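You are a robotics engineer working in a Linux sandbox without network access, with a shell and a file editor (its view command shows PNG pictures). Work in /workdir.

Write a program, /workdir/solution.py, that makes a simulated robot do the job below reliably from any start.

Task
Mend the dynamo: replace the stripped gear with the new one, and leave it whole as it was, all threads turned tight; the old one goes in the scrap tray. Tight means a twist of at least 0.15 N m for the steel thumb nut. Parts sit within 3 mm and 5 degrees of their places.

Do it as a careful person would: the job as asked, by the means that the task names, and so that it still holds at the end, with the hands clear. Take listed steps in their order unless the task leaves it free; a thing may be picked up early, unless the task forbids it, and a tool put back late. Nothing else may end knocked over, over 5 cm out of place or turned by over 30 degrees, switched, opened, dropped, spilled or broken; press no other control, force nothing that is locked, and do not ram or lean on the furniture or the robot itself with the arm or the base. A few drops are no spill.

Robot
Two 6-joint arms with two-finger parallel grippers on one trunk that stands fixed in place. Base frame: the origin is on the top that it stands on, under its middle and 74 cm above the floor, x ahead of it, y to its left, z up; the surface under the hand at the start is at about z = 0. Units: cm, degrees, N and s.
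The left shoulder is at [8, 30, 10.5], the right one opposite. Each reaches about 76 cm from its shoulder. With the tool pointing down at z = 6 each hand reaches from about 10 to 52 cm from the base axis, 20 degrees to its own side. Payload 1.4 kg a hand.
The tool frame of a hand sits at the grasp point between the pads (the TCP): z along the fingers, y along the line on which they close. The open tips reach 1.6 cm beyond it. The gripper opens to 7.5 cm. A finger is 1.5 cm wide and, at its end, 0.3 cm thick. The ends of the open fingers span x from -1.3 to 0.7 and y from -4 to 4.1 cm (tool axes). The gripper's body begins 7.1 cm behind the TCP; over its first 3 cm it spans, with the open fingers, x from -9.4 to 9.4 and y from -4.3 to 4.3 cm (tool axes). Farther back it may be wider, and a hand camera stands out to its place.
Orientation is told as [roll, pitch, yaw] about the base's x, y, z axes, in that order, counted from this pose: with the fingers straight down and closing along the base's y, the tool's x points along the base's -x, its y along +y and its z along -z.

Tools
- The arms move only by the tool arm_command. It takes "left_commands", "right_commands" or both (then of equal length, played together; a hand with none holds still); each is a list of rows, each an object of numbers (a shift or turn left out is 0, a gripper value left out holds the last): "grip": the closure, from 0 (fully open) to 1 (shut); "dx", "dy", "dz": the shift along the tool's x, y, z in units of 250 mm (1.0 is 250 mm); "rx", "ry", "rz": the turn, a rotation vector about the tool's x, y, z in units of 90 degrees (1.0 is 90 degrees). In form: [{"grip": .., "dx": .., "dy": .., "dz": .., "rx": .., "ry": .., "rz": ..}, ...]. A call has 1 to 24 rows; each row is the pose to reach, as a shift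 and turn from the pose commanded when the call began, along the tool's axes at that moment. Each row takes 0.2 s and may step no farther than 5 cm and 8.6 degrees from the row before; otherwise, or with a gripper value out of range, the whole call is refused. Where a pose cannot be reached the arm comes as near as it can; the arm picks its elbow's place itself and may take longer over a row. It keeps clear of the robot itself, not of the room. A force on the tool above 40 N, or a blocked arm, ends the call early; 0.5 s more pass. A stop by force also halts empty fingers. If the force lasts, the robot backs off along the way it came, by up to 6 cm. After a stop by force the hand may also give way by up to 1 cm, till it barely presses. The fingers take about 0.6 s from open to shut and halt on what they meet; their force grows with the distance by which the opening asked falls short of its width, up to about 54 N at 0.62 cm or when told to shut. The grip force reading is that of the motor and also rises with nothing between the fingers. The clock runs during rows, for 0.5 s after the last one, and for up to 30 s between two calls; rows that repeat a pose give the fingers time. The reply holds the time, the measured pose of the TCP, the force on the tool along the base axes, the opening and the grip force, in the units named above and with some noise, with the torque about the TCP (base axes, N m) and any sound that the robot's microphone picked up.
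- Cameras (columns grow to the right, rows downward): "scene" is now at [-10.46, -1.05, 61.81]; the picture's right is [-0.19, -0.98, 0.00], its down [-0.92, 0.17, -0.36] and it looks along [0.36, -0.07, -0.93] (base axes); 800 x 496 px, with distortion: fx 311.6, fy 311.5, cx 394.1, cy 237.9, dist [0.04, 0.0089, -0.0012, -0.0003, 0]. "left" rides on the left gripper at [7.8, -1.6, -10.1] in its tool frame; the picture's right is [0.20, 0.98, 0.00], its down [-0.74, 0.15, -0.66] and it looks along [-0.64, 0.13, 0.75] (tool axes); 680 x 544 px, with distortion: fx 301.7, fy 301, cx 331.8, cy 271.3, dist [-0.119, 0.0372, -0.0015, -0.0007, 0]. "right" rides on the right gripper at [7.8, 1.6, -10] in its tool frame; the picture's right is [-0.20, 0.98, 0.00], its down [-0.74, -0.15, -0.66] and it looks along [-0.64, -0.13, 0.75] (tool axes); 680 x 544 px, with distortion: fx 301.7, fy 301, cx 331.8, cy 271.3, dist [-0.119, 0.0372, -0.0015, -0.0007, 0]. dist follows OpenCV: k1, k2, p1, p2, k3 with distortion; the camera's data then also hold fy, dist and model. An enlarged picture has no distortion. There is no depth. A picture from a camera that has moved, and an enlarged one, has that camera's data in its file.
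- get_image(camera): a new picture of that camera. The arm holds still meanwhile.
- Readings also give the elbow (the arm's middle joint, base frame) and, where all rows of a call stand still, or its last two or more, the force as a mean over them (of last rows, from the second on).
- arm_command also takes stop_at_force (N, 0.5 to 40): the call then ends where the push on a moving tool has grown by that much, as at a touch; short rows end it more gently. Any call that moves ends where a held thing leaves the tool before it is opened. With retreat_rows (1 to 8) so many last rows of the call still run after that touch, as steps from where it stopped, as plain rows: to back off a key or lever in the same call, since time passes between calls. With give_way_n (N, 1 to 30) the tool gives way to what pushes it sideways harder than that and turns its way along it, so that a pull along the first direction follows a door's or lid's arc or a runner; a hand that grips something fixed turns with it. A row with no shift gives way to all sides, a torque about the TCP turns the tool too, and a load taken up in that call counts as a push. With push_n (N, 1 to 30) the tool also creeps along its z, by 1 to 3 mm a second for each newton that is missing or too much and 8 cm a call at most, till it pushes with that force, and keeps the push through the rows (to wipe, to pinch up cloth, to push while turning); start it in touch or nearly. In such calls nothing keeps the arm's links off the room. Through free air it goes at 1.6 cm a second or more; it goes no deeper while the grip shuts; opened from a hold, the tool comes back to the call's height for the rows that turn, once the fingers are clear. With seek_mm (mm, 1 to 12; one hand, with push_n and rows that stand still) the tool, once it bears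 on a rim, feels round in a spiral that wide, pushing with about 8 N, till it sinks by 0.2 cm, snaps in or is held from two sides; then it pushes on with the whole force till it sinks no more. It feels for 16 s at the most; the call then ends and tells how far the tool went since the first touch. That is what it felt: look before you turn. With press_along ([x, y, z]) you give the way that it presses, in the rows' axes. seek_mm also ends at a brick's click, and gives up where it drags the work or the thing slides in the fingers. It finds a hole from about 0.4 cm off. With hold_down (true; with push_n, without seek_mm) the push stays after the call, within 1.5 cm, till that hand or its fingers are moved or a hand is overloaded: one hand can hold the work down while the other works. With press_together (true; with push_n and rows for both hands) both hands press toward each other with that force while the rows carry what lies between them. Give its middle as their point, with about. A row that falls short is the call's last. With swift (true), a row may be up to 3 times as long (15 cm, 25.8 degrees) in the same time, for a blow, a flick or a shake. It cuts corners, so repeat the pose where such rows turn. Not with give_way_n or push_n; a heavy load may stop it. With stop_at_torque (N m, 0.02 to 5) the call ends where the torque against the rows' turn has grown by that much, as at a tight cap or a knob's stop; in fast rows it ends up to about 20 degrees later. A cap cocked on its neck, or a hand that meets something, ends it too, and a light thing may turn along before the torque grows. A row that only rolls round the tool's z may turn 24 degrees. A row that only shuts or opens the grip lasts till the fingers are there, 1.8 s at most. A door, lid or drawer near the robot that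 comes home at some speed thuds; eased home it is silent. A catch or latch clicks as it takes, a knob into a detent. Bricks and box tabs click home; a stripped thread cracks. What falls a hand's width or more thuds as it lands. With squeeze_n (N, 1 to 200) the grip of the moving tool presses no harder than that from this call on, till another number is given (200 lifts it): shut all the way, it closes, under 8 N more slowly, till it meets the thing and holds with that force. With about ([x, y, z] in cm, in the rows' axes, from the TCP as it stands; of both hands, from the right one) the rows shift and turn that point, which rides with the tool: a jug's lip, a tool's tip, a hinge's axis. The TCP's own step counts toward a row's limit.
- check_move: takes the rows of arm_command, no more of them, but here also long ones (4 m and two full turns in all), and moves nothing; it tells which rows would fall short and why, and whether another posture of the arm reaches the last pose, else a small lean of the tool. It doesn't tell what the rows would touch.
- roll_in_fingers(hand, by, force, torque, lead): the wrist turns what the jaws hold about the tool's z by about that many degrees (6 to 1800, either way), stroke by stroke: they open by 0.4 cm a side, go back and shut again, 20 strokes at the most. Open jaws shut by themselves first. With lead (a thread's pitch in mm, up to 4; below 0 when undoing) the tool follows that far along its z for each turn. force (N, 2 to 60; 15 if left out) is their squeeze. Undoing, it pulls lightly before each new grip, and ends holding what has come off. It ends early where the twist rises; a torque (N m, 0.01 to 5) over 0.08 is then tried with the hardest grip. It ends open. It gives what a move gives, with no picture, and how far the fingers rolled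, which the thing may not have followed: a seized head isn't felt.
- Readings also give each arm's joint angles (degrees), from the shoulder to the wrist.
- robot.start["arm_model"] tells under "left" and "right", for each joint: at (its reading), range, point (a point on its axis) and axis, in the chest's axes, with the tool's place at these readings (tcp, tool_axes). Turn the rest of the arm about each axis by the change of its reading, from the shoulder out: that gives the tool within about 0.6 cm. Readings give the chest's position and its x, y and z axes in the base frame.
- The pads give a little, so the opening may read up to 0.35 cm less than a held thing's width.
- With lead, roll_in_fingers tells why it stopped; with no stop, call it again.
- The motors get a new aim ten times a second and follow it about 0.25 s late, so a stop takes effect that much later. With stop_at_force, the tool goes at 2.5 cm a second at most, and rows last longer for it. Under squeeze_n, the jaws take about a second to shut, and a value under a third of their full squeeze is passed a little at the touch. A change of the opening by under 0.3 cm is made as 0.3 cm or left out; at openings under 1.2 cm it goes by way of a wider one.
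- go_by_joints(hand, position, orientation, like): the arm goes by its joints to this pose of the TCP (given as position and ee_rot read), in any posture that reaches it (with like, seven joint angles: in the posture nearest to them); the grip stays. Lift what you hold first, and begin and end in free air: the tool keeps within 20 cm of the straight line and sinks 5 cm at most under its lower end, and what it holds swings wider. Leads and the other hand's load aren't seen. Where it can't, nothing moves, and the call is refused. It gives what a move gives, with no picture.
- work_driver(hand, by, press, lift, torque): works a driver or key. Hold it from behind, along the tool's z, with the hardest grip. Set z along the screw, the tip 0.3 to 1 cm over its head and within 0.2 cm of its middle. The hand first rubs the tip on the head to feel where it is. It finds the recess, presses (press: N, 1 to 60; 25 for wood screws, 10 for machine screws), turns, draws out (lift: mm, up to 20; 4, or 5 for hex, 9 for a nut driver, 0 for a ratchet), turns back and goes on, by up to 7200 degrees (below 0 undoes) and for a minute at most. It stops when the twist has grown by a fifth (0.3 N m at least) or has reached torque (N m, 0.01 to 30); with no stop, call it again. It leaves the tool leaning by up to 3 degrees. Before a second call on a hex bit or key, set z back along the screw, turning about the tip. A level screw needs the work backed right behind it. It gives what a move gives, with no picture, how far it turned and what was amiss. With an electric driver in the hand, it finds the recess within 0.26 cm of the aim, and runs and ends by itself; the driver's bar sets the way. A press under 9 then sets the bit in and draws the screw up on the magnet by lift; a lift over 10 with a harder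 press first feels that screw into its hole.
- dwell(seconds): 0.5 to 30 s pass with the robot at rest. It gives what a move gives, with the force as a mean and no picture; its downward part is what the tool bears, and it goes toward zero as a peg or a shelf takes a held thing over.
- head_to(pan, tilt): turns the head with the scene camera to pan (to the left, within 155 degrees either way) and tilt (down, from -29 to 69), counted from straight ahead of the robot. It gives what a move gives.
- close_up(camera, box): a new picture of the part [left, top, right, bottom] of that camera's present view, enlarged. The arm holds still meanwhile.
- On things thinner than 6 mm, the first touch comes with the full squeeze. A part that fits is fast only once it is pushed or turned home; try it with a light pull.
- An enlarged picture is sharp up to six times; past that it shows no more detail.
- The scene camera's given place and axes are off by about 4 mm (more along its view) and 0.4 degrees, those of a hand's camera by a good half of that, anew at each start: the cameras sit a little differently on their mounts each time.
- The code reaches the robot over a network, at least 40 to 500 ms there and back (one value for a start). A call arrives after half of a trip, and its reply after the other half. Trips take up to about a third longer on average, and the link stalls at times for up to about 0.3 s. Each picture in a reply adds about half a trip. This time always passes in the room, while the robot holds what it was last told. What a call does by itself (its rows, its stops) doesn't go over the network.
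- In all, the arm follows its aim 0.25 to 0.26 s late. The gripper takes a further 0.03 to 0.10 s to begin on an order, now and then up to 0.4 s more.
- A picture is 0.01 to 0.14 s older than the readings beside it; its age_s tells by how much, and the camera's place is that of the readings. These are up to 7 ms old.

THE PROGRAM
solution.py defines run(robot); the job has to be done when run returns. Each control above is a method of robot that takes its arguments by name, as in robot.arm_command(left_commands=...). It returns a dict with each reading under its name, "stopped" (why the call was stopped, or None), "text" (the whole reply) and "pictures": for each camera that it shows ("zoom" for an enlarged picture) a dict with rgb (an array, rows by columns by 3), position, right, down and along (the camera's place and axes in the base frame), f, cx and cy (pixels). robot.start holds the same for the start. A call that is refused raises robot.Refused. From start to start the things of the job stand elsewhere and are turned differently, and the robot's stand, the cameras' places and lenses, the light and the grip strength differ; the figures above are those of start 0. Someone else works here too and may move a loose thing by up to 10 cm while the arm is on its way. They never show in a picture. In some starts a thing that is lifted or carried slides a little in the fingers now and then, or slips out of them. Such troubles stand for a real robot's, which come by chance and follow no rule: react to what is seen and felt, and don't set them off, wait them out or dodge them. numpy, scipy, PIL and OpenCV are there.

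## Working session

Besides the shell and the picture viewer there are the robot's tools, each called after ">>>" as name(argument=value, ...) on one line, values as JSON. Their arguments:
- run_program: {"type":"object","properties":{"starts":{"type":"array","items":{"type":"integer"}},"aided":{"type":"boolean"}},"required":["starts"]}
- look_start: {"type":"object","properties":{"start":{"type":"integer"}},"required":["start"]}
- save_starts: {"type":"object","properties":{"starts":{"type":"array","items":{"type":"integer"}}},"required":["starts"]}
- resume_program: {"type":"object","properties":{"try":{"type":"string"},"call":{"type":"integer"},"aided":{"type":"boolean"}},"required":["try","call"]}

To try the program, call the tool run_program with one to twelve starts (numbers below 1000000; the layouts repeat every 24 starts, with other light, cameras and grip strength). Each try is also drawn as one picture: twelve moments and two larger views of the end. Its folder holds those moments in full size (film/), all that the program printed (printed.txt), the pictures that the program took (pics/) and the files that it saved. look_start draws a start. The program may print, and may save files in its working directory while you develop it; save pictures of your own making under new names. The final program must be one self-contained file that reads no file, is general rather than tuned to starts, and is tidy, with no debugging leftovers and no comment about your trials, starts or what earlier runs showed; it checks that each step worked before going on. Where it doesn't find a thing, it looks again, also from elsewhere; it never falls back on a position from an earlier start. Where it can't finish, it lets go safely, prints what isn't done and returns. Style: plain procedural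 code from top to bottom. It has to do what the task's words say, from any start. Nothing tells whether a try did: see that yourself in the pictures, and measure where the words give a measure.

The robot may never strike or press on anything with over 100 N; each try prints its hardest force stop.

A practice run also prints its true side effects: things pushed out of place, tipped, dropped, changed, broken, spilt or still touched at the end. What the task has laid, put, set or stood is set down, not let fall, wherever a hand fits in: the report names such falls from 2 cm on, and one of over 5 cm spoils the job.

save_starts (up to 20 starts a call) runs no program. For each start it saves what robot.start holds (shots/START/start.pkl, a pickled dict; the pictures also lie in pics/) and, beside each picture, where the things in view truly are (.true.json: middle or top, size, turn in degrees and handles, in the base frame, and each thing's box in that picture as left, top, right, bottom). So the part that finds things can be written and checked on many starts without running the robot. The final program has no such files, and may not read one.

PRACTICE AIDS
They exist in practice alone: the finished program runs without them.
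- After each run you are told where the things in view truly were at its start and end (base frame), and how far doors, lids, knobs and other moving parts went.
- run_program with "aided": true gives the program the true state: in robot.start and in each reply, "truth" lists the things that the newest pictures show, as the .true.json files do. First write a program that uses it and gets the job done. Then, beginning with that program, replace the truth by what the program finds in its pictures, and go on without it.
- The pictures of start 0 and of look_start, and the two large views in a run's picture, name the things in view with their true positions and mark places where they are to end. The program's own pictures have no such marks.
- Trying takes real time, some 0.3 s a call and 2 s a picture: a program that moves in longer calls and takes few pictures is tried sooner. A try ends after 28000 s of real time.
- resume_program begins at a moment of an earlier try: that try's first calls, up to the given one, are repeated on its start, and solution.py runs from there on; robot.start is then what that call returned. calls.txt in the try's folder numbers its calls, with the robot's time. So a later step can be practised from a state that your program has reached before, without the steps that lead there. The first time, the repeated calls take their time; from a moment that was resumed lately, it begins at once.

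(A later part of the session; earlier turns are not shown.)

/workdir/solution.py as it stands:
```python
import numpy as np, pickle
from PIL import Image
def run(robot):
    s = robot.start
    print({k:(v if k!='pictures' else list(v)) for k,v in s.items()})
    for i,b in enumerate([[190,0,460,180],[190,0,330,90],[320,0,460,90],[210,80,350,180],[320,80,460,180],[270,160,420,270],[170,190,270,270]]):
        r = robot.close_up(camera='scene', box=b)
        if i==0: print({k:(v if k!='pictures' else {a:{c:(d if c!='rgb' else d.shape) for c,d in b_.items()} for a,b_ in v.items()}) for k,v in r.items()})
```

View /tmp/a.png

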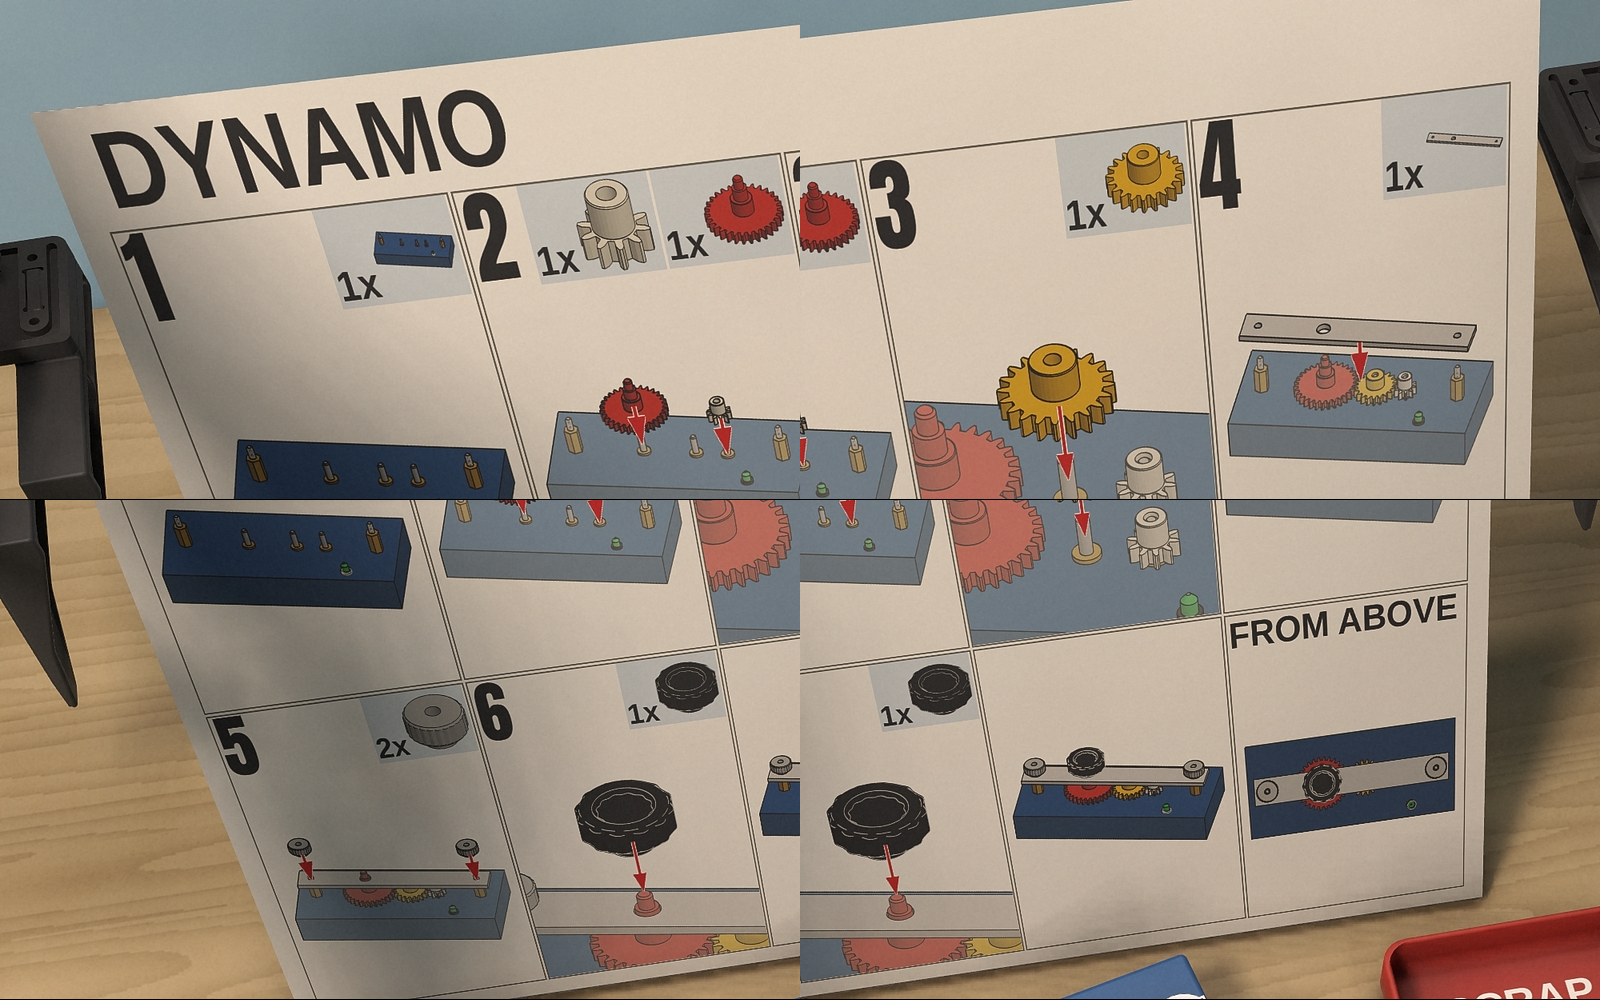

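View /tmp/b.png

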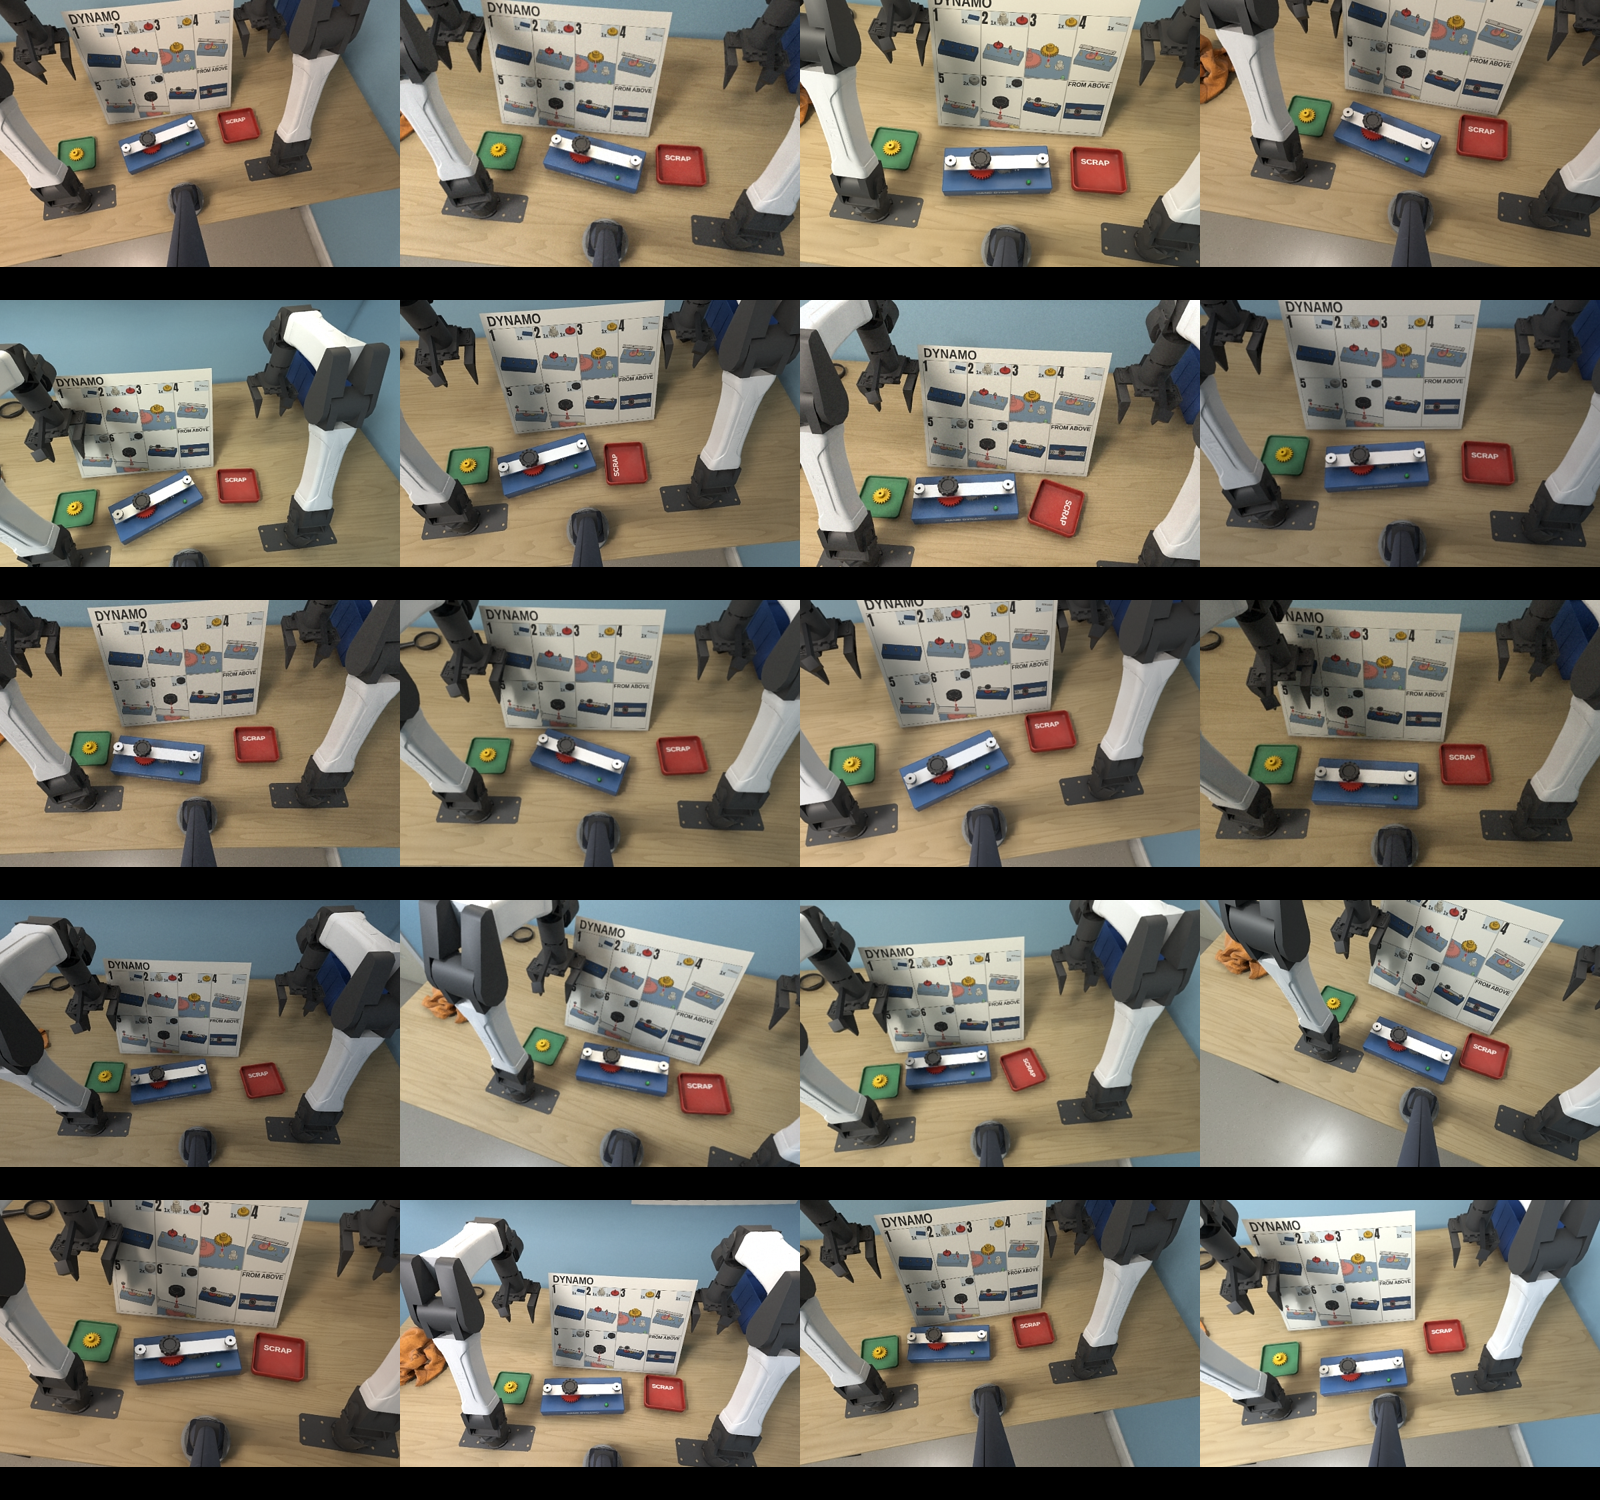

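```bash
mkdir -p /workdir/dev; cd /workdir/dev; cat > lib0.py <<'EOF'
import numpy as np, pickle, time, os
from scipy.spatial.transform import Rotation as Rot
R0 = np.diag([-1.0, 1.0, -1.0])
LOG = []
def rot_of(rpy): return Rot.from_euler('xyz', rpy, degrees=True).as_matrix() @ R0
def rpy_of(R): return Rot.from_matrix(R @ R0).as_euler('xyz', degrees=True)
def note(kind, args, r):
    e = {k: v for k, v in r.items() if k != 'pictures'}
    e['pics'] = {c: {k: v for k, v in p.items() if k != 'rgb'} for c, p in r.get('pictures', {}).items()}
    LOG.append((kind, args, e))
def save():
    pickle.dump(LOG, open('log.pkl', 'wb'))
CMD = {}
def init(robot):
    s = robot.start
    note('start', {}, s)
    for h in ('left', 'right'):
        CMD[h] = (np.array(s[h + '_position'], float), rot_of(s[h + '_ee_rot']))
def move(robot, h, p, rpy, grip=None, step=3.0, turn=7.0, hold=0, **kw):
    p0, Ra = CMD[h]
    Rb = rot_of(rpy) if np.ndim(rpy) == 1 else rpy
    p = np.array(p, float)
    while True:
        p0, Ra = CMD[h]
        d = Ra.T @ (p - p0); w = Rot.from_matrix(Ra.T @ Rb).as_rotvec(degrees=True)
        n = int(max(1, np.ceil(np.linalg.norm(d) / step), np.ceil(np.linalg.norm(w) / turn)))
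        m = min(n, 24 - hold)
        rows = []
        for i in list(range(1, m + 1)) + [m] * hold:
            f = i / n
            row = dict(zip(('dx', 'dy', 'dz', 'rx', 'ry', 'rz'), map(float, np.r_[d * f / 25, w * f / 90])))
            if grip is not None: row['grip'] = grip
            rows.append(row)
        r = robot.arm_command(**{h + '_commands': rows}, **kw)
        CMD[h] = (p0 + Ra @ d * m / n, Ra @ Rot.from_rotvec(w * m / n, degrees=True).as_matrix())
        note('move', dict(h=h, p=CMD[h][0], R=CMD[h][1], kw=kw), r)
        if m == n or r['stopped']: return r
def show(r, h):
    print(f"t={r['time']} cmd", CMD[h][0].round(2), rpy_of(CMD[h][1]).round(1), 'at', r[h + '_position'], r[h + '_ee_rot'], 'F', r[h + '_force'], 'T', r[h + '_torque'], 'w', r[h + '_grip_width'], r[h+'_finger_force'], 'q', r[h + '_joint angles'], r['stopped'], list(r.get('pictures', {})))
EOF
cat > e1.py <<'EOF'
def run(robot):
    print(os.getcwd(), os.cpu_count())
    init(robot)
    t=time.time()
    r = move(robot, 'left', [25, 30, 18], [0, 0, 0]); show(r, 'left'); print(r['text']); print(time.time()-t)
    r = move(robot, 'left', [19, 14, 18], [0, 0, -77]); show(r, 'left'); print(time.time()-t)
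    r = robot.get_image(camera='left'); note('img', {}, r); print(r['text']); print(time.time()-t)
    r = move(robot, 'left', [19, 8, 14], [0, 0, -77]); show(r, 'left')
    r = robot.get_image(camera='left'); note('img', {}, r)
    r = robot.close_up(camera='left', box=[220,150,460,342]); note('img', {}, r); print(r['text']); print(time.time()-t)
    r = move(robot, 'left', [19, 8, 14], [0, 0, -77], grip=1.0, hold=4); show(r, 'left')
    r = robot.get_image(camera='left'); note('img', {}, r)
    r = robot.get_image(camera='scene'); note('img', {}, r)
    r = move(robot, 'left', [19, 8, 14], [0, 0, -20], grip=0.5); show(r, 'left')
    r = robot.get_image(camera='left'); note('img', {}, r)
    r = robot.get_image(camera='scene'); note('img', {}, r)
    print(time.time()-t)
    save()
EOF
cat lib0.py e1.py > ../solution.py
```

```text
(no output)
```

>>> run_program(starts=[0])

```text
start 0: the program ran to its end; ended at 14 s after 12 calls; force stops 0; side effects: none; picture: runs/003_start0/film.png
truly, at the start (base frame, cm): dynamo case middle [19.1, 4.2, 3.6], turned -77.0 degrees; large gear middle [18.4, 7.7, 5.7], turned -77.0 degrees; new gear middle [21.0, 31.0, 1.3], turned 90.0 degrees; cover bar middle [19.1, 4.2, 6.2], turned -77.0 degrees; steel thumb nut middle [16.9, 14.0, 7.2], turned -77.0 degrees; steel thumb nut middle [21.3, -5.5, 7.2], turned -77.0 degrees; hand knob middle [18.4, 7.7, 7.8], turned -77.0 degrees; stripped gear middle [19.6, 2.8, 4.9], turned -68.0 degrees; scrap tray inside top [21.4, -21.1, 0.4], turned -90.0 degrees; spares tray middle [21.0, 31.0, 0.6], turned -90.0 degrees; scrap tray middle [21.4, -21.1, 1.2], turned -90.0 degrees; dynamo leaflet middle [39.5, 0.1, 13.3], turned -91.0 degrees; tape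 measure middle [65.0, -43.0, 3.3], turned -70.0 degrees; offcut bin middle [62.0, -58.0, 6.3], turned -90.0 degrees; orange t-shirt middle [28.9, 64.7, 3.1], its own corners (two of the hem, then the upper outer ends) [[32.1, 65.8, 0.9], [29.5, 66.5, 0.1], [23.1, 73.3, 0.1], [31.6, 54.7, 0.2]], the middle of its top edge [24.5, 63.0, 0.2], 21% lying open; magnifying glass middle [63.0, 66.0, 0.9], turned -65.0 degrees
truly, at the end (base frame, cm): dynamo case middle [19.1, 4.2, 3.6], turned -77.0 degrees; large gear middle [18.4, 7.7, 5.7], turned -77.0 degrees; new gear middle [21.0, 31.0, 1.3], turned 90.0 degrees; cover bar middle [19.1, 4.2, 6.2], turned -77.0 degrees; steel thumb nut middle [16.9, 14.0, 7.2], turned -77.0 degrees; steel thumb nut middle [21.3, -5.5, 7.2], turned -77.0 degrees; hand knob middle [18.4, 7.7, 7.8], turned -77.0 degrees; stripped gear middle [19.6, 2.8, 4.9], turned -68.0 degrees; scrap tray inside top [21.4, -21.1, 0.4], turned -90.0 degrees; spares tray middle [21.0, 31.0, 0.6], turned -90.0 degrees; scrap tray middle [21.4, -21.1, 1.2], turned -90.0 degrees; dynamo leaflet middle [39.5, 0.1, 13.3], turned -91.0 degrees; tape measure middle [65.0, -43.0, 3.3], turned -70.0 degrees; offcut bin middle [62.0, -58.0, 6.3], turned -90.0 degrees; orange t-shirt middle [28.9, 64.7, 3.1], its own corners (two of the hem, then the upper outer ends) [[32.1, 65.8, 0.9], [29.5, 66.5, 0.1], [23.1, 73.3, 0.1], [31.6, 54.7, 0.2]], the middle of its top edge [24.5, 63.0, 0.2], 21% lying open
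/workdir/runs/003_start0 2
t=1.9 cmd [25. 30. 18.] [0. 0. 0.] at [25.15, 29.98, 17.81] [-0.2, -0.2, 0.2] F [2.3, -0.5, 1.9] T [0.0, -0.01, 0.05] w 7.5 0.1 q [-0.1, -7.1, 0.0, 99.0, 87.8, 89.8, 0.0] None []
time: 1.9
left_position: [25.15, 29.98, 17.81]
left_ee_rot: [-0.2, -0.2, 0.2]
left_force: [2.3, -0.5, 1.9]
left_torque: [0.0, -0.01, 0.05]
left_grip_width: 7.5
left_finger_force: 0.1
left_joint angles: [-0.1, -7.1, 0.0, 99.0, 87.8, 89.8, 0.0]
left_elbow: [4.82, 30.0, 36.7]
right_position: [39.94, -29.79, 13.05]
right_ee_rot: [0.1, -0.3, -0.1]
right_force: [0.4, -0.2, 1.1]
right_torque: [0.01, -0.01, -0.02]
right_grip_width: 7.5
right_finger_force: 0.1
right_joint angles: [0.3, 24.9, 0.0, 72.8, 82.0, 89.9, 0.4]
right_elbow: [19.1, -29.91, 34.4]
left joints allow a turn about the tool's z of: [0.0, 0.0]
chest position: [0.01, 0.01, 10.48]
chest axes: [[1.0, 0.0, 0.0], [0.0, 1.0, 0.0], [0.0, 0.0, 1.0]]
head pan, tilt: [-10.7, 68.8]
1.1183114051818848
t=3.0 cmd [19. 14. 18.] [  0.   0. -77.] at [25.14, 29.98, 17.81] [-0.2, -0.2, 0.2] F [2.3, 0.2, 0.8] T [0.03, 0.0, 0.03] w 7.5 0.0 q [-0.1, -7.1, 0.0, 99.0, 87.8, 89.8, 0.1] None []
1.9861626625061035
taken
3.5219664573669434
t=5.2 cmd [19.  8. 14.] [  0.   0. -77.] at [30.77, 28.7, 13.85] [-0.2, -0.1, 0.0] F [-3.4, 0.9, -2.2] T [0.0, 0.03, -0.02] w 7.5 0.1 q [2.5, 4.2, 0.0, 97.1, 78.5, 89.8, 2.4] None []
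2.73 times; it has an f, cx and cy of its own
7.328618764877319
t=8.8 cmd [19.  8. 14.] [  0.   0. -77.] at [30.84, 28.68, 13.8] [0.0, -0.2, 0.0] F [-0.6, 0.6, -0.6] T [-0.02, -0.02, 0.0] w 0.0 41.8 q [2.6, 4.3, 0.0, 97.1, 78.4, 90.1, 2.6] None []
t=12.8 cmd [19.  8. 14.] [  0.   0. -20.] at [30.9, 28.61, 13.76] [-0.2, -0.2, 56.9] F [3.2, 0.2, 1.0] T [-0.01, -0.01, -0.01] w 3.81 0.1 q [-4.8, 0.2, 0.0, 101.5, 78.1, 90.0, 52.1] None []
17.47406005859375
```

```bash
cd /workdir/dev; python3 - <<'EOF'
import pickle, numpy as np
L=pickle.load(open('../runs/003_start0/log.pkl','rb'))
for k,a,e in L[1:5]:
    print(k,[l for l in e['text'].split('\n') if not l.startswith(('right_','left_','chest','head'))], [x for x in e if x not in L[0][2]])
for s in range(20):
    d=pickle.load(open(f'../shots/{s}/start.pkl','rb'))
    p=d['pictures']
    print(s,d['left_position'],d['left_ee_rot'],d['right_position'],d['chest position'],d['head pan, tilt'],p['scene']['position'],p['scene']['f'],p['scene']['rgb'].shape,p['left']['f'],p['left']['rgb'].shape, np.round(p['left'].get('dist'),3))
from scipy.spatial.transform import Rotation as Rot
R0=np.diag([-1.,1,-1])
for s in range(8):
    d=pickle.load(open(f'../shots/{s}/start.pkl','rb'))
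    for h in ('left','right'):
        p=d['pictures'][h]; R=Rot.from_euler('xyz',d[h+'_ee_rot'],degrees=True).as_matrix()@R0
        print(s,h,(R.T@(p['position']-np.array(d[h+'_position']))).round(2),(R.T@p['along']).round(3),(R.T@p['right']).round(3),p['f'],p['cx'],p['cy'])
EOF
```

```text
move ['time: 1.9', "left joints allow a turn about the tool's z of: [0.0, 0.0]"] ["left joints allow a turn about the tool's z of"]
move ['time: 3.0', 'left hand out of reach, approached as far as the arm can: row 1 (row 1: joint 4 at its end (1 is at the shoulder); short by 1.6 cm and 7.0 degrees)', "left joints allow a turn about the tool's z of: [50.0, -50.0]"] ['left hand out of reach, approached as far as the arm can', "left joints allow a turn about the tool's z of"]
img ['taken'] ['taken']
move ['time: 5.2', "left joints allow a turn about the tool's z of: [130.0, -120.0]"] ["left joints allow a turn about the tool's z of"]
0 [39.86, 29.76, 13.08] [-0.2, -0.1, 0.1] [39.93, -29.81, 13.05] [0.01, 0.01, 10.48] [-10.7, 68.8] [-10.46  -1.05  61.81] 311.6 (496, 800, 3) 301.7 (544, 680, 3) [-0.119  0.037 -0.002 -0.001  0.   ]
1 [37.98, 40.84, 13.12] [0.1, -0.2, 0.1] [39.82, -29.78, 13.08] [-0.01, -0.02, 10.49] [6.5, 62.9] [-9.65  0.72 62.42] 385.8 (496, 800, 3) 301.7 (544, 680, 3) [-0.119  0.037 -0.002 -0.001  0.   ]
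2 [39.92, 29.77, 11.88] [-0.2, -0.3, 0.1] [39.74, -29.83, 13.09] [-0.01, -0.01, 10.48] [7.8, 63.6] [-9.76  0.85 62.34] 425.2 (496, 800, 3) 301.7 (544, 680, 3) [-0.119  0.037 -0.002 -0.001  0.   ]
3 [39.99, 29.84, 11.37] [0.1, -0.4, 0.0] [39.87, -29.78, 13.07] [0.01, 0.01, 10.49] [10.2, 68.8] [-10.45   0.99  61.8 ] 385.9 (496, 800, 3) 301.7 (544, 680, 3) [-0.119  0.037 -0.002 -0.001  0.   ]
4 [30.75, 29.81, 13.14] [-0.2, -0.1, 0.0] [39.92, -29.78, 13.09] [0.0, -0.01, 10.52] [-7.0, 55.9] [-8.87 -0.88 63.24] 338.0 (496, 800, 3) 301.7 (544, 680, 3) [-0.119  0.037 -0.002 -0.001  0.   ]
5 [39.7, 29.79, 13.13] [-0.1, 0.2, 0.2] [39.97, -29.85, 13.05] [0.01, -0.0, 10.5] [-5.8, 64.7] [-9.88 -0.62 62.21] 360.4 (496, 800, 3) 301.7 (544, 680, 3) [-0.119  0.037 -0.002 -0.001  0.   ]
6 [39.82, 29.75, 12.84] [-0.2, -0.1, 0.1] [39.69, -29.76, 13.16] [0.02, -0.03, 10.52] [4.1, 55.7] [-8.81  0.52 63.26] 422.8 (496, 800, 3) 301.7 (544, 680, 3) [-0.119  0.037 -0.002 -0.001  0.   ]
7 [37.88, 40.76, 13.17] [-0.1, -0.1, 0.2] [39.8, -29.81, 13.09] [0.01, 0.02, 10.5] [3.0, 63.3] [-9.67  0.33 62.37] 404.1 (496, 800, 3) 301.7 (544, 680, 3) [-0.119  0.037 -0.002 -0.001  0.   ]
8 [37.9, 40.75, 13.25] [-0.2, -0.1, 0.1] [39.86, -29.78, 13.07] [-0.01, 0.01, 10.49] [-0.8, 66.6] [-10.08  -0.08  62.02] 344.2 (496, 800, 3) 301.7 (544, 680, 3) [-0.119  0.037 -0.002 -0.001  0.   ]
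9 [30.86, 29.77, 13.1] [-0.2, -0.4, 0.0] [39.88, -29.77, 13.07] [0.01, -0.01, 10.52] [1.4, 63.7] [-9.71  0.14 62.33] 369.9 (496, 800, 3) 301.7 (544, 680, 3) [-0.119  0.037 -0.002 -0.001  0.   ]
10 [40.0, 29.76, 11.23] [-0.3, -0.6, 0.1] [39.85, -29.8, 13.07] [-0.0, 0.01, 10.49] [-8.5, 66.2] [-10.09  -0.88  62.06] 389.5 (496, 800, 3) 301.7 (544, 680, 3) [-0.119  0.037 -0.002 -0.001  0.   ]
11 [29.92, 24.2, 13.72] [-0.2, 0.2, -0.2] [39.71, -29.8, 13.14] [0.01, -0.0, 10.5] [0.2, 62.4] [-9.560e+00  3.000e-02  6.248e+01] 400.5 (496, 800, 3) 301.7 (544, 680, 3) [-0.119  0.037 -0.002 -0.001  0.   ]
12 [30.53, 29.8, 14.69] [-0.2, 0.4, 0.1] [39.86, -29.78, 13.07] [-0.0, 0.0, 10.5] [1.7, 58.8] [-9.14  0.21 62.89] 310.7 (496, 800, 3) 301.7 (544, 680, 3) [-0.119  0.037 -0.002 -0.001  0.   ]
13 [30.71, 29.8, 13.09] [-0.1, 0.0, 0.1] [39.95, -29.77, 13.05] [-0.01, -0.01, 10.5] [20.4, 61.0] [-9.8   2.3  62.63] 365.1 (496, 800, 3) 301.7 (544, 680, 3) [-0.119  0.037 -0.002 -0.001  0.   ]
14 [30.81, 29.77, 13.05] [-0.4, -0.4, -0.1] [39.81, -29.79, 13.07] [-0.01, -0.0, 10.48] [-6.3, 61.3] [-9.46 -0.72 62.6 ] 332.3 (496, 800, 3) 301.7 (544, 680, 3) [-0.119  0.037 -0.002 -0.001  0.   ]
15 [30.72, 29.82, 13.09] [-0.2, 0.1, 0.1] [39.99, -29.77, 11.57] [-0.0, -0.01, 10.5] [21.5, 68.8] [-10.76   2.07  61.8 ] 336.7 (496, 800, 3) 301.7 (544, 680, 3) [-0.119  0.037 -0.002 -0.001  0.   ]
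16 [30.75, 29.8, 13.1] [-0.2, -0.1, 0.1] [39.79, -29.75, 13.09] [-0.01, -0.0, 10.5] [7.4, 63.7] [-9.78  0.82 62.32] 420.7 (496, 800, 3) 301.7 (544, 680, 3) [-0.119  0.037 -0.002 -0.001  0.   ]
17 [39.8, 29.79, 13.15] [-0.2, 0.0, 0.1] [39.92, -29.79, 13.09] [0.03, -0.01, 10.48] [4.5, 55.3] [-8.77  0.56 63.33] 318.8 (496, 800, 3) 301.7 (544, 680, 3) [-0.119  0.037 -0.002 -0.001  0.   ]
18 [39.71, 29.81, 13.14] [-0.2, 0.2, 0.2] [39.81, -29.79, 13.09] [0.01, 0.01, 10.5] [-9.3, 68.8] [-10.44  -0.91  61.81] 316.9 (496, 800, 3) 301.7 (544, 680, 3) [-0.119  0.037 -0.002 -0.001  0.   ]
19 [30.68, 29.8, 13.22] [-0.2, 0.1, 0.1] [39.71, -29.77, 13.15] [-0.01, 0.01, 10.48] [-7.7, 66.5] [-10.13  -0.8   62.02] 324.2 (496, 800, 3) 301.7 (544, 680, 3) [-0.119  0.037 -0.002 -0.001  0.   ]
0 left [  7.75  -1.56 -10.1 ] [-0.645  0.132  0.753] [0.201 0.98  0.   ] 301.7 331.8 271.3
0 right [  7.72   1.55 -10.06] [-0.644 -0.134  0.753] [-0.205  0.979 -0.001] 301.7 331.8 271.3
1 left [  7.83  -1.5  -10.11] [-0.644  0.133  0.753] [ 0.201  0.98  -0.   ] 301.7 331.8 271.3
1 right [  7.66   1.69 -10.06] [-0.643 -0.134  0.754] [-0.204  0.979 -0.001] 301.7 331.8 271.3
2 left [  7.86  -1.56 -10.12] [-0.642  0.134  0.755] [ 0.204  0.979 -0.001] 301.7 331.8 271.3
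2 right [  7.74   1.74 -10.04] [-0.642 -0.133  0.755] [-0.203  0.979 -0.   ] 301.7 331.8 271.3
3 left [  7.76  -1.67 -10.07] [-0.644  0.134  0.753] [0.204 0.979 0.   ] 301.7 331.8 271.3
3 right [  7.88   1.49 -10.06] [-0.644 -0.133  0.754] [-0.203  0.979 -0.001] 301.7 331.8 271.3
4 left [  7.8   -1.77 -10.08] [-0.642  0.136  0.754] [ 0.206  0.979 -0.001] 301.7 331.8 271.3
4 right [  7.99   1.55 -10.02] [-0.644 -0.131  0.754] [-0.201  0.98  -0.001] 301.7 331.8 271.3
5 left [  7.76  -1.51 -10.09] [-0.643  0.132  0.755] [0.202 0.979 0.   ] 301.7 331.8 271.3
5 right [  7.66   1.65 -10.03] [-0.643 -0.134  0.754] [-0.204  0.979  0.001] 301.7 331.8 271.3
6 left [  7.73  -1.68 -10.12] [-0.642  0.134  0.755] [ 0.204  0.979 -0.   ] 301.7 331.8 271.3
6 right [  7.87   1.47 -10.04] [-0.642 -0.132  0.755] [-0.201  0.98   0.   ] 301.7 331.8 271.3
7 left [  7.76  -1.71 -10.11] [-0.642  0.132  0.755] [ 0.201  0.98  -0.001] 301.7 331.8 271.3
7 right [  7.85   1.54 -10.04] [-0.642 -0.135  0.755] [-0.205  0.979  0.   ] 301.7 331.8 271.3
```

```bash
cd /workdir/dev; python3 - <<'EOF'
import pickle, numpy as np
from PIL import Image, ImageDraw
W=Image.new('RGB',(1500,1200))
for s in range(20):
    d=pickle.load(open(f'../shots/{s}/start.pkl','rb'))
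    m=Image.fromarray(d['pictures']['left']['rgb']).crop((200,180,450,380)).resize((300,240))
    dr=ImageDraw.Draw(m); 
    for x,y in((243,212),(411,241)):
        X,Y=(x-200)*1.2,(y-180)*1.2
        dr.line([X-8,Y,X+8,Y],fill='red'); dr.line([X,Y-8,X,Y+8],fill='red')
    W.paste(m,((s%5)*300,(s//5)*240))
W.crop((0,0,1500,960)).save('/tmp/a.png')
EOF
ls ../runs/003_start0/pics
```

```text
000_left.json
000_left.png
000_right.json
000_right.png
000_scene.json
000_scene.png
003_left.json
003_left.png
006_left.json
006_left.png
007_zoom.json
007_zoom.png
009_left.json
009_left.png
010_scene.json
010_scene.png
012_left.json
012_left.png
013_scene.json
013_scene.png
```

View /tmp/a.png

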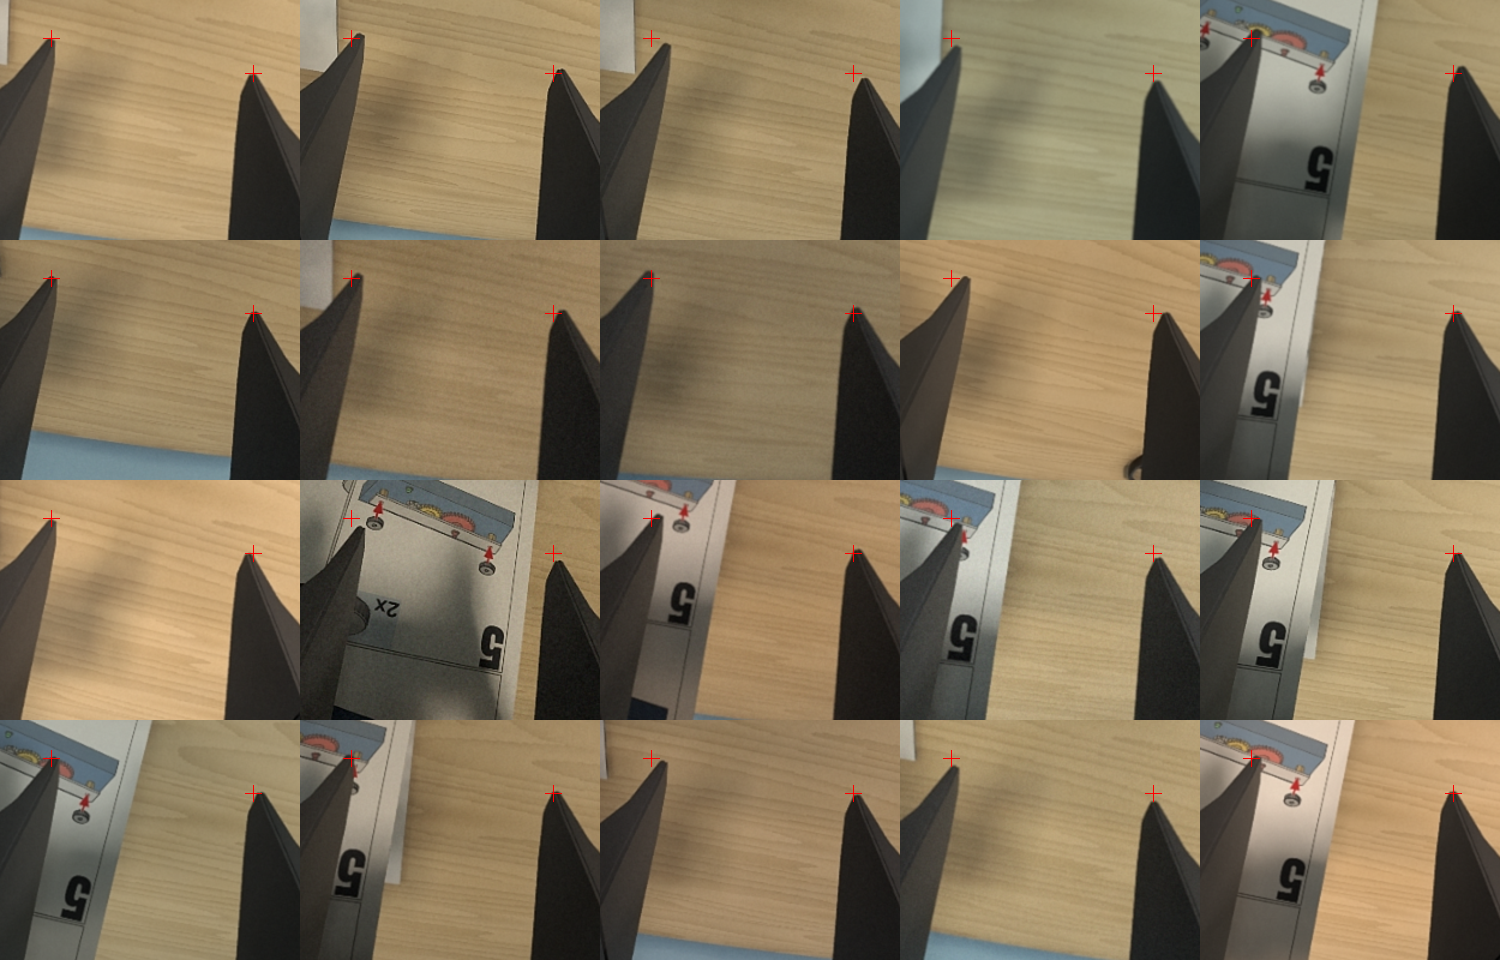

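```bash
cd /workdir/dev; cat > kin.py <<'EOF'
SIDE = {'left': 1.0, 'right': -1.0}
LIMITS = np.array([[-148, 148], [-88, 118], [2, 175], [-88, 88], [2, 178], [-118, 118]], float)
def rv(v): return Rot.from_rotvec(v, degrees=True).as_matrix()
def fk(h, q):
    s = SIDE[h]
    R = rv([0, 0, -s * q[0]]); p = np.array([6.0, 30.0 * s, 10.5]) + R @ [2.0, 0, 0]
    R = R @ rv([0, q[1], 0]); p = p + R @ [0, 0, 26.4]
    R = R @ rv([0, q[2] - 90, 0]); p = p + R @ [24.5, 0, 6.0]
    R = R @ rv([0, q[3] - 90, 0]); p = p + R @ [0, 0, -7.4]
    R = R @ rv([s * (q[4] - 90), 0, 0]) @ rv([0, 0, s * q[5]])
    return p + R @ [-4.44, 0, -16.6], R @ R0
def ik(h, p, R, q=None):
    s = SIDE[h]
    if q is None:
        a = np.degrees(np.arctan2(p[1] - 30 * s, p[0] - 6))
        q = np.array([-s * a, 10, 95, 75, 90, s * ((rpy_of(R)[2] - a + 180) % 360 - 180)])
    q = np.array(q, float)
    def err(q):
        a, b = fk(h, q)
        return np.r_[a - p, 0.3 * Rot.from_matrix(b @ R.T).as_rotvec(degrees=True)]
    for _ in range(30):
        e = err(q)
        if np.abs(e).max() < 1e-4: break
        J = np.array([(err(q + d) - e) / 1e-3 for d in np.eye(6) * 1e-3]).T
        q = q - np.clip(np.linalg.solve(J.T @ J + 1e-6 * np.eye(6), J.T @ e), -25, 25)
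    return q
def joints(r, h): return np.array(r[h + '_joint angles'])[[0, 1, 3, 4, 5, 6]]
EOF
cat lib0.py kin.py > /tmp/k.py; cat >> /tmp/k.py <<'EOF'
L=pickle.load(open('../runs/003_start0/log.pkl','rb'))
for k,a,e in L:
    if 'left_position' in e:
      for h in SIDE:
        p,R=fk(h,joints(e,h)); print(h,(p-e[h+'_position']).round(2),(rpy_of(R)-e[h+'_ee_rot']).round(2))
for p,y in (([19,14,15],-77),([19,8,14],-77),([19,8,14],-20),([13,17,14],-90),([13,17,14],-40),([13,17,7],-90),([21,-5,14],-77),([21,31,14],0),([21,31,2],0)):
    print(p,y,ik('left',np.array(p,float),rot_of([0,0,y])).round(1))
EOF
python3 /tmp/k.py
```

```text
left [-0.02 -0.02  0.06] [-0.  -0.1 -0.1]
right [-0.05  0.05  0.04] [ 0.  0. -0.]
left [-0.04 -0.    0.05] [-0.  -0.1 -0.1]
right [-0.06  0.03  0.04] [ 0.  0. -0.]
left [-0.03 -0.01  0.05] [-0.  -0.1  0. ]
right [-0.06  0.04  0.04] [ 0.  0. -0.]
left [-0.02 -0.02  0.05] [-0.01 -0.09 -0.1 ]
right [-0.06  0.04  0.04] [ 0.  0. -0.]
left [-0.04  0.02  0.05] [ 0.09 -0.    0.  ]
right [-0.06  0.04  0.05] [ 0.  0. -0.]
left [-0.04 -0.04  0.04] [0.04 0.08 0.  ]
right [-0.05  0.04  0.05] [ 0.  0. -0.]
[19, 14, 15] -77 [ 55.4  -5.3 104.   81.3  90.  -21.6]
[19, 8, 14] -77 [ 62.    5.7  95.3  79.   90.  -15. ]
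[19, 8, 14] -20 [53.9  4.2 96.9 78.9 90.  33.9]
[13, 17, 14] -90 [ 68.1 -18.4 116.6  81.8  90.  -21.9]
[13, 17, 14] -40 [ 56.7 -18.  116.3  81.7  90.   16.7]
[13, 17, 7] -90 [ 68.1 -17.6 132.   65.6  90.  -21.9]
[21, -5, 14] -77 [67.9 37.6 51.  91.4 90.  -9.1]
[21, 31, 14] 0 [ -2.9 -16.9 115.5  81.3  90.   -2.9]
[21, 31, 2] 0 [ -2.9 -12.1 140.   52.1  90.   -2.9]
```

```bash
cd /workdir/dev; cat > e2.py <<'EOF'
def pic(robot, c):
    r = robot.get_image(camera=c); note('img', dict(c=c), r); return r
def zoom(robot, c, b):
    r = robot.close_up(camera=c, box=b); note('img', dict(c=c), r); return r
def run(robot):
    init(robot)
    h='left'
    r = move(robot, h, [23, 30, 14], [0, 0, 0]); show(r, h); pic(robot,h)
    for p,y in (([17,16,13.5],-77),([18,9,13.5],-77),([19,4,13.5],-77),([19,4,13.5],-20),([18,9,13.5],-20),([17,14,13.5],-20),([17,14,13.5],-120)):
        r = move(robot, h, p, [0, 0, y]); show(r, h); pic(robot,h)
        if p[1]==9: zoom(robot,h,[190,110,470,334]); pic(robot,'scene')
    r = move(robot, h, [23, 30, 14], [0, 0, 0]); show(r, h)
    h='right'
    r = move(robot, h, [23, -30, 14], [0, 0, 0]); show(r, h)
    for p,y in (([21,-20,13.5],40),([21,-7,13.5],60),([20,0,13],103),([20,0,13],20)):
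        r = move(robot, h, p, [0, 0, y]); show(r, h); pic(robot,h)
    save()
EOF
cat lib0.py kin.py e2.py > ../solution.py
```

```text
(no output)
```

>>> run_program(starts=[0])

```text
start 0: the program ran to its end; ended at 43 s after 30 calls; force stops 0; side effects: none; picture: runs/004_start0/film.png
truly, at the start (base frame, cm): dynamo case middle [19.1, 4.2, 3.6], turned -77.0 degrees; large gear middle [18.4, 7.7, 5.7], turned -77.0 degrees; new gear middle [21.0, 31.0, 1.3], turned 90.0 degrees; cover bar middle [19.1, 4.2, 6.2], turned -77.0 degrees; steel thumb nut middle [16.9, 14.0, 7.2], turned -77.0 degrees; steel thumb nut middle [21.3, -5.5, 7.2], turned -77.0 degrees; hand knob middle [18.4, 7.7, 7.8], turned -77.0 degrees; stripped gear middle [19.6, 2.8, 4.9], turned -68.0 degrees; scrap tray inside top [21.4, -21.1, 0.4], turned -90.0 degrees; spares tray middle [21.0, 31.0, 0.6], turned -90.0 degrees; scrap tray middle [21.4, -21.1, 1.2], turned -90.0 degrees; dynamo leaflet middle [39.5, 0.1, 13.3], turned -91.0 degrees; tape measure middle [65.0, -43.0, 3.3], turned -70.0 degrees; offcut bin middle [62.0, -58.0, 6.3], turned -90.0 degrees; orange t-shirt middle [28.9, 64.7, 3.1], its own corners (two of the hem, then the upper outer ends) [[32.1, 65.8, 0.9], [29.5, 66.5, 0.1], [23.1, 73.3, 0.1], [31.6, 54.7, 0.2]], the middle of its top edge [24.5, 63.0, 0.2], 21% lying open; magnifying glass middle [63.0, 66.0, 0.9], turned -65.0 degrees
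truly, at the end (base frame, cm): dynamo case middle [19.1, 4.2, 3.6], turned -77.0 degrees; large gear middle [18.4, 7.7, 5.7], turned -77.0 degrees; small gear middle [20.1, -0.2, 4.9], turned -77.0 degrees; new gear middle [21.0, 31.0, 1.3], turned 90.0 degrees; cover bar middle [19.1, 4.2, 6.2], turned -77.0 degrees; steel thumb nut middle [16.9, 14.0, 7.2], turned -77.0 degrees; steel thumb nut middle [21.3, -5.5, 7.2], turned -77.0 degrees; hand knob middle [18.4, 7.7, 7.8], turned -77.0 degrees; stripped gear middle [19.6, 2.8, 4.9], turned -68.0 degrees; scrap tray inside top [21.4, -21.1, 0.4], turned -90.0 degrees; spares tray middle [21.0, 31.0, 0.6], turned -90.0 degrees; dynamo leaflet middle [39.5, 0.1, 13.3], turned -91.0 degrees; scrap tray middle [21.4, -21.1, 1.2], turned -90.0 degrees; orange t-shirt middle [28.9, 64.7, 3.1], its own corners (two of the hem, then the upper outer ends) [[32.1, 65.8, 0.9], [29.5, 66.5, 0.1], [23.1, 73.3, 0.1], [31.6, 54.7, 0.2]], the middle of its top edge [24.5, 63.0, 0.2], 21% lying open
, 0.0] None []
t=5.7 cmd [17.  16.  13.5] [  0.   0. -77.] at [16.92, 16.06, 13.47] [0.0, 0.0, -76.8] F [-1.3, 3.9, -2.7] T [0.06, 0.04, 0.01] w 7.5 0.0 q [56.8, -11.8, 0.0, 113.0, 78.9, 90.0, -20.0] None []
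t=7.8 cmd [18.   9.  13.5] [  0.   0. -77.] at [17.91, 9.13, 13.47] [0.0, 0.1, -77.0] F [-0.9, 3.0, -1.6] T [0.02, 0.01, -0.04] w 7.5 0.1 q [62.8, 2.4, 0.0, 100.0, 77.8, 90.0, -14.2] None []
t=10.9 cmd [19.   4.  13.5] [  0.   0. -77.] at [18.97, 4.1, 13.48] [0.0, -0.1, -77.0] F [-1.3, 5.0, -0.7] T [-0.04, 0.01, -0.04] w 7.5 0.0 q [65.2, 13.2, 0.0, 87.6, 79.1, 90.0, -11.8] None []
t=14.2 cmd [19.   4.  13.5] [  0.   0. -20.] at [18.96, 4.06, 13.47] [0.3, 0.3, -20.5] F [1.3, -2.6, 1.0] T [0.01, -0.02, -0.05] w 7.5 0.0 q [58.1, 11.6, 0.0, 89.6, 79.1, 90.0, 37.7] None []
t=16.1 cmd [18.   9.  13.5] [  0.   0. -20.] at [17.94, 8.97, 13.46] [0.3, 0.3, -20.3] F [1.0, -3.2, 2.7] T [0.0, -0.01, 0.06] w 7.5 0.0 q [54.5, 1.4, 0.0, 101.0, 78.0, 90.1, 34.3] None []
t=19.3 cmd [17.  14.  13.5] [  0.   0. -20.] at [17.01, 13.93, 13.51] [0.0, -0.2, -20.1] F [1.6, -3.0, 1.7] T [-0.03, 0.0, 0.03] w 7.5 0.2 q [49.3, -8.9, 0.0, 110.4, 78.3, 90.1, 29.2] None []
t=23.8 cmd [17.  14.  13.5] [   0.    0. -120.] at [17.04, 13.97, 13.48] [0.0, 0.0, -119.9] F [0.6, -3.3, 2.0] T [0.05, -0.08, 0.08] w 7.5 0.1 q [66.0, -11.9, 0.0, 113.0, 78.9, 90.0, -53.9] None []
t=28.9 cmd [23. 30. 14.] [-0.  0. -0.] at [22.93, 30.03, 13.99] [-0.1, 0.0, -0.2] F [-2.3, -0.8, -1.4] T [0.02, -0.01, -0.03] w 7.5 0.0 q [-0.1, -12.7, 0.0, 112.5, 80.3, 89.9, -0.3] None []
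t=31.0 cmd [ 23. -30.  14.] [-0.  0.  0.] at [22.94, -29.9, 14.0] [0.1, -0.1, -0.1] F [3.3, -1.1, 1.8] T [0.01, -0.03, -0.02] w 7.5 0.0 q [0.1, -12.8, 0.0, 112.5, 80.2, 89.9, 0.2] None []
t=33.1 cmd [ 21.  -20.   13.5] [ 0.  0. 40.] at [20.91, -19.96, 13.46] [0.2, 0.0, 39.6] F [-0.3, -0.8, -2.2] T [-0.02, 0.04, -0.02] w 7.5 0.1 q [34.9, -10.5, 0.0, 112.0, 78.6, 89.8, -4.7] None []
t=35.6 cmd [21.  -7.  13.5] [ 0.  0. 60.] at [20.93, -7.01, 13.56] [0.1, -0.4, 60.0] F [-1.8, -2.5, -1.4] T [-0.01, -0.02, -0.05] w 7.5 0.2 q [57.4, 9.7, 0.0, 91.6, 78.3, 89.9, -2.6] None []
t=38.5 cmd [20. -0. 13.] [  0.   0. 103.] at [20.07, 0.09, 13.07] [-0.2, -0.3, 102.8] F [-0.9, -3.1, -1.2] T [0.02, -0.03, 0.01] w 7.5 0.0 q [69.2, 21.1, 0.0, 78.2, 80.4, 90.0, -33.6] None []
t=42.4 cmd [20. -0. 13.] [ 0.  0. 20.] at [20.03, 0.06, 13.02] [-0.1, 0.2, 20.2] F [3.0, 6.1, 1.7] T [-0.03, 0.0, 0.0] w 7.5 0.1 q [60.1, 20.8, 0.0, 78.7, 80.7, 90.0, 39.9] None []
```

```bash
cd /workdir/dev; cat > mont.py <<'EOF'
import sys
from PIL import Image, ImageDraw
def mont(files, out='/tmp/a.png', cols=3, w=560):
    ims=[Image.open(f).convert('RGB') for f in files]
    ims=[m.resize((w,int(m.height*w/m.width)),Image.LANCZOS) for m in ims]
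    h=max(m.height for m in ims); rows=(len(ims)+cols-1)//cols
    W=Image.new('RGB',(w*cols,h*rows))
    for i,(m,f) in enumerate(zip(ims,files)):
        ImageDraw.Draw(m).text((3,3),f.split('/')[-1],fill='yellow'); W.paste(m,((i%cols)*w,(i//cols)*h))
    W.save(out)
if __name__=='__main__':
    mont(sys.argv[3:],cols=int(sys.argv[1]),w=int(sys.argv[2]))
EOF
ls ../runs/004_start0/pics/*.png | tr '\n' ' '; python3 mont.py 4 480 $(ls ../runs/004_start0/pics/*_left.png ../runs/004_start0/pics/*_right.png | grep -v 000)
```

```text
../runs/004_start0/pics/000_left.png ../runs/004_start0/pics/000_right.png ../runs/004_start0/pics/000_scene.png ../runs/004_start0/pics/002_left.png ../runs/004_start0/pics/005_left.png ../runs/004_start0/pics/007_left.png ../runs/004_start0/pics/008_zoom.png ../runs/004_start0/pics/009_scene.png ../runs/004_start0/pics/011_left.png ../runs/004_start0/pics/013_left.png ../runs/004_start0/pics/016_left.png ../runs/004_start0/pics/017_zoom.png ../runs/004_start0/pics/018_scene.png ../runs/004_start0/pics/020_left.png ../runs/004_start0/pics/023_left.png ../runs/004_start0/pics/028_right.png ../runs/004_start0/pics/031_right.png ../runs/004_start0/pics/033_right.png ../runs/004_start0/pics/036_right.png 
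```

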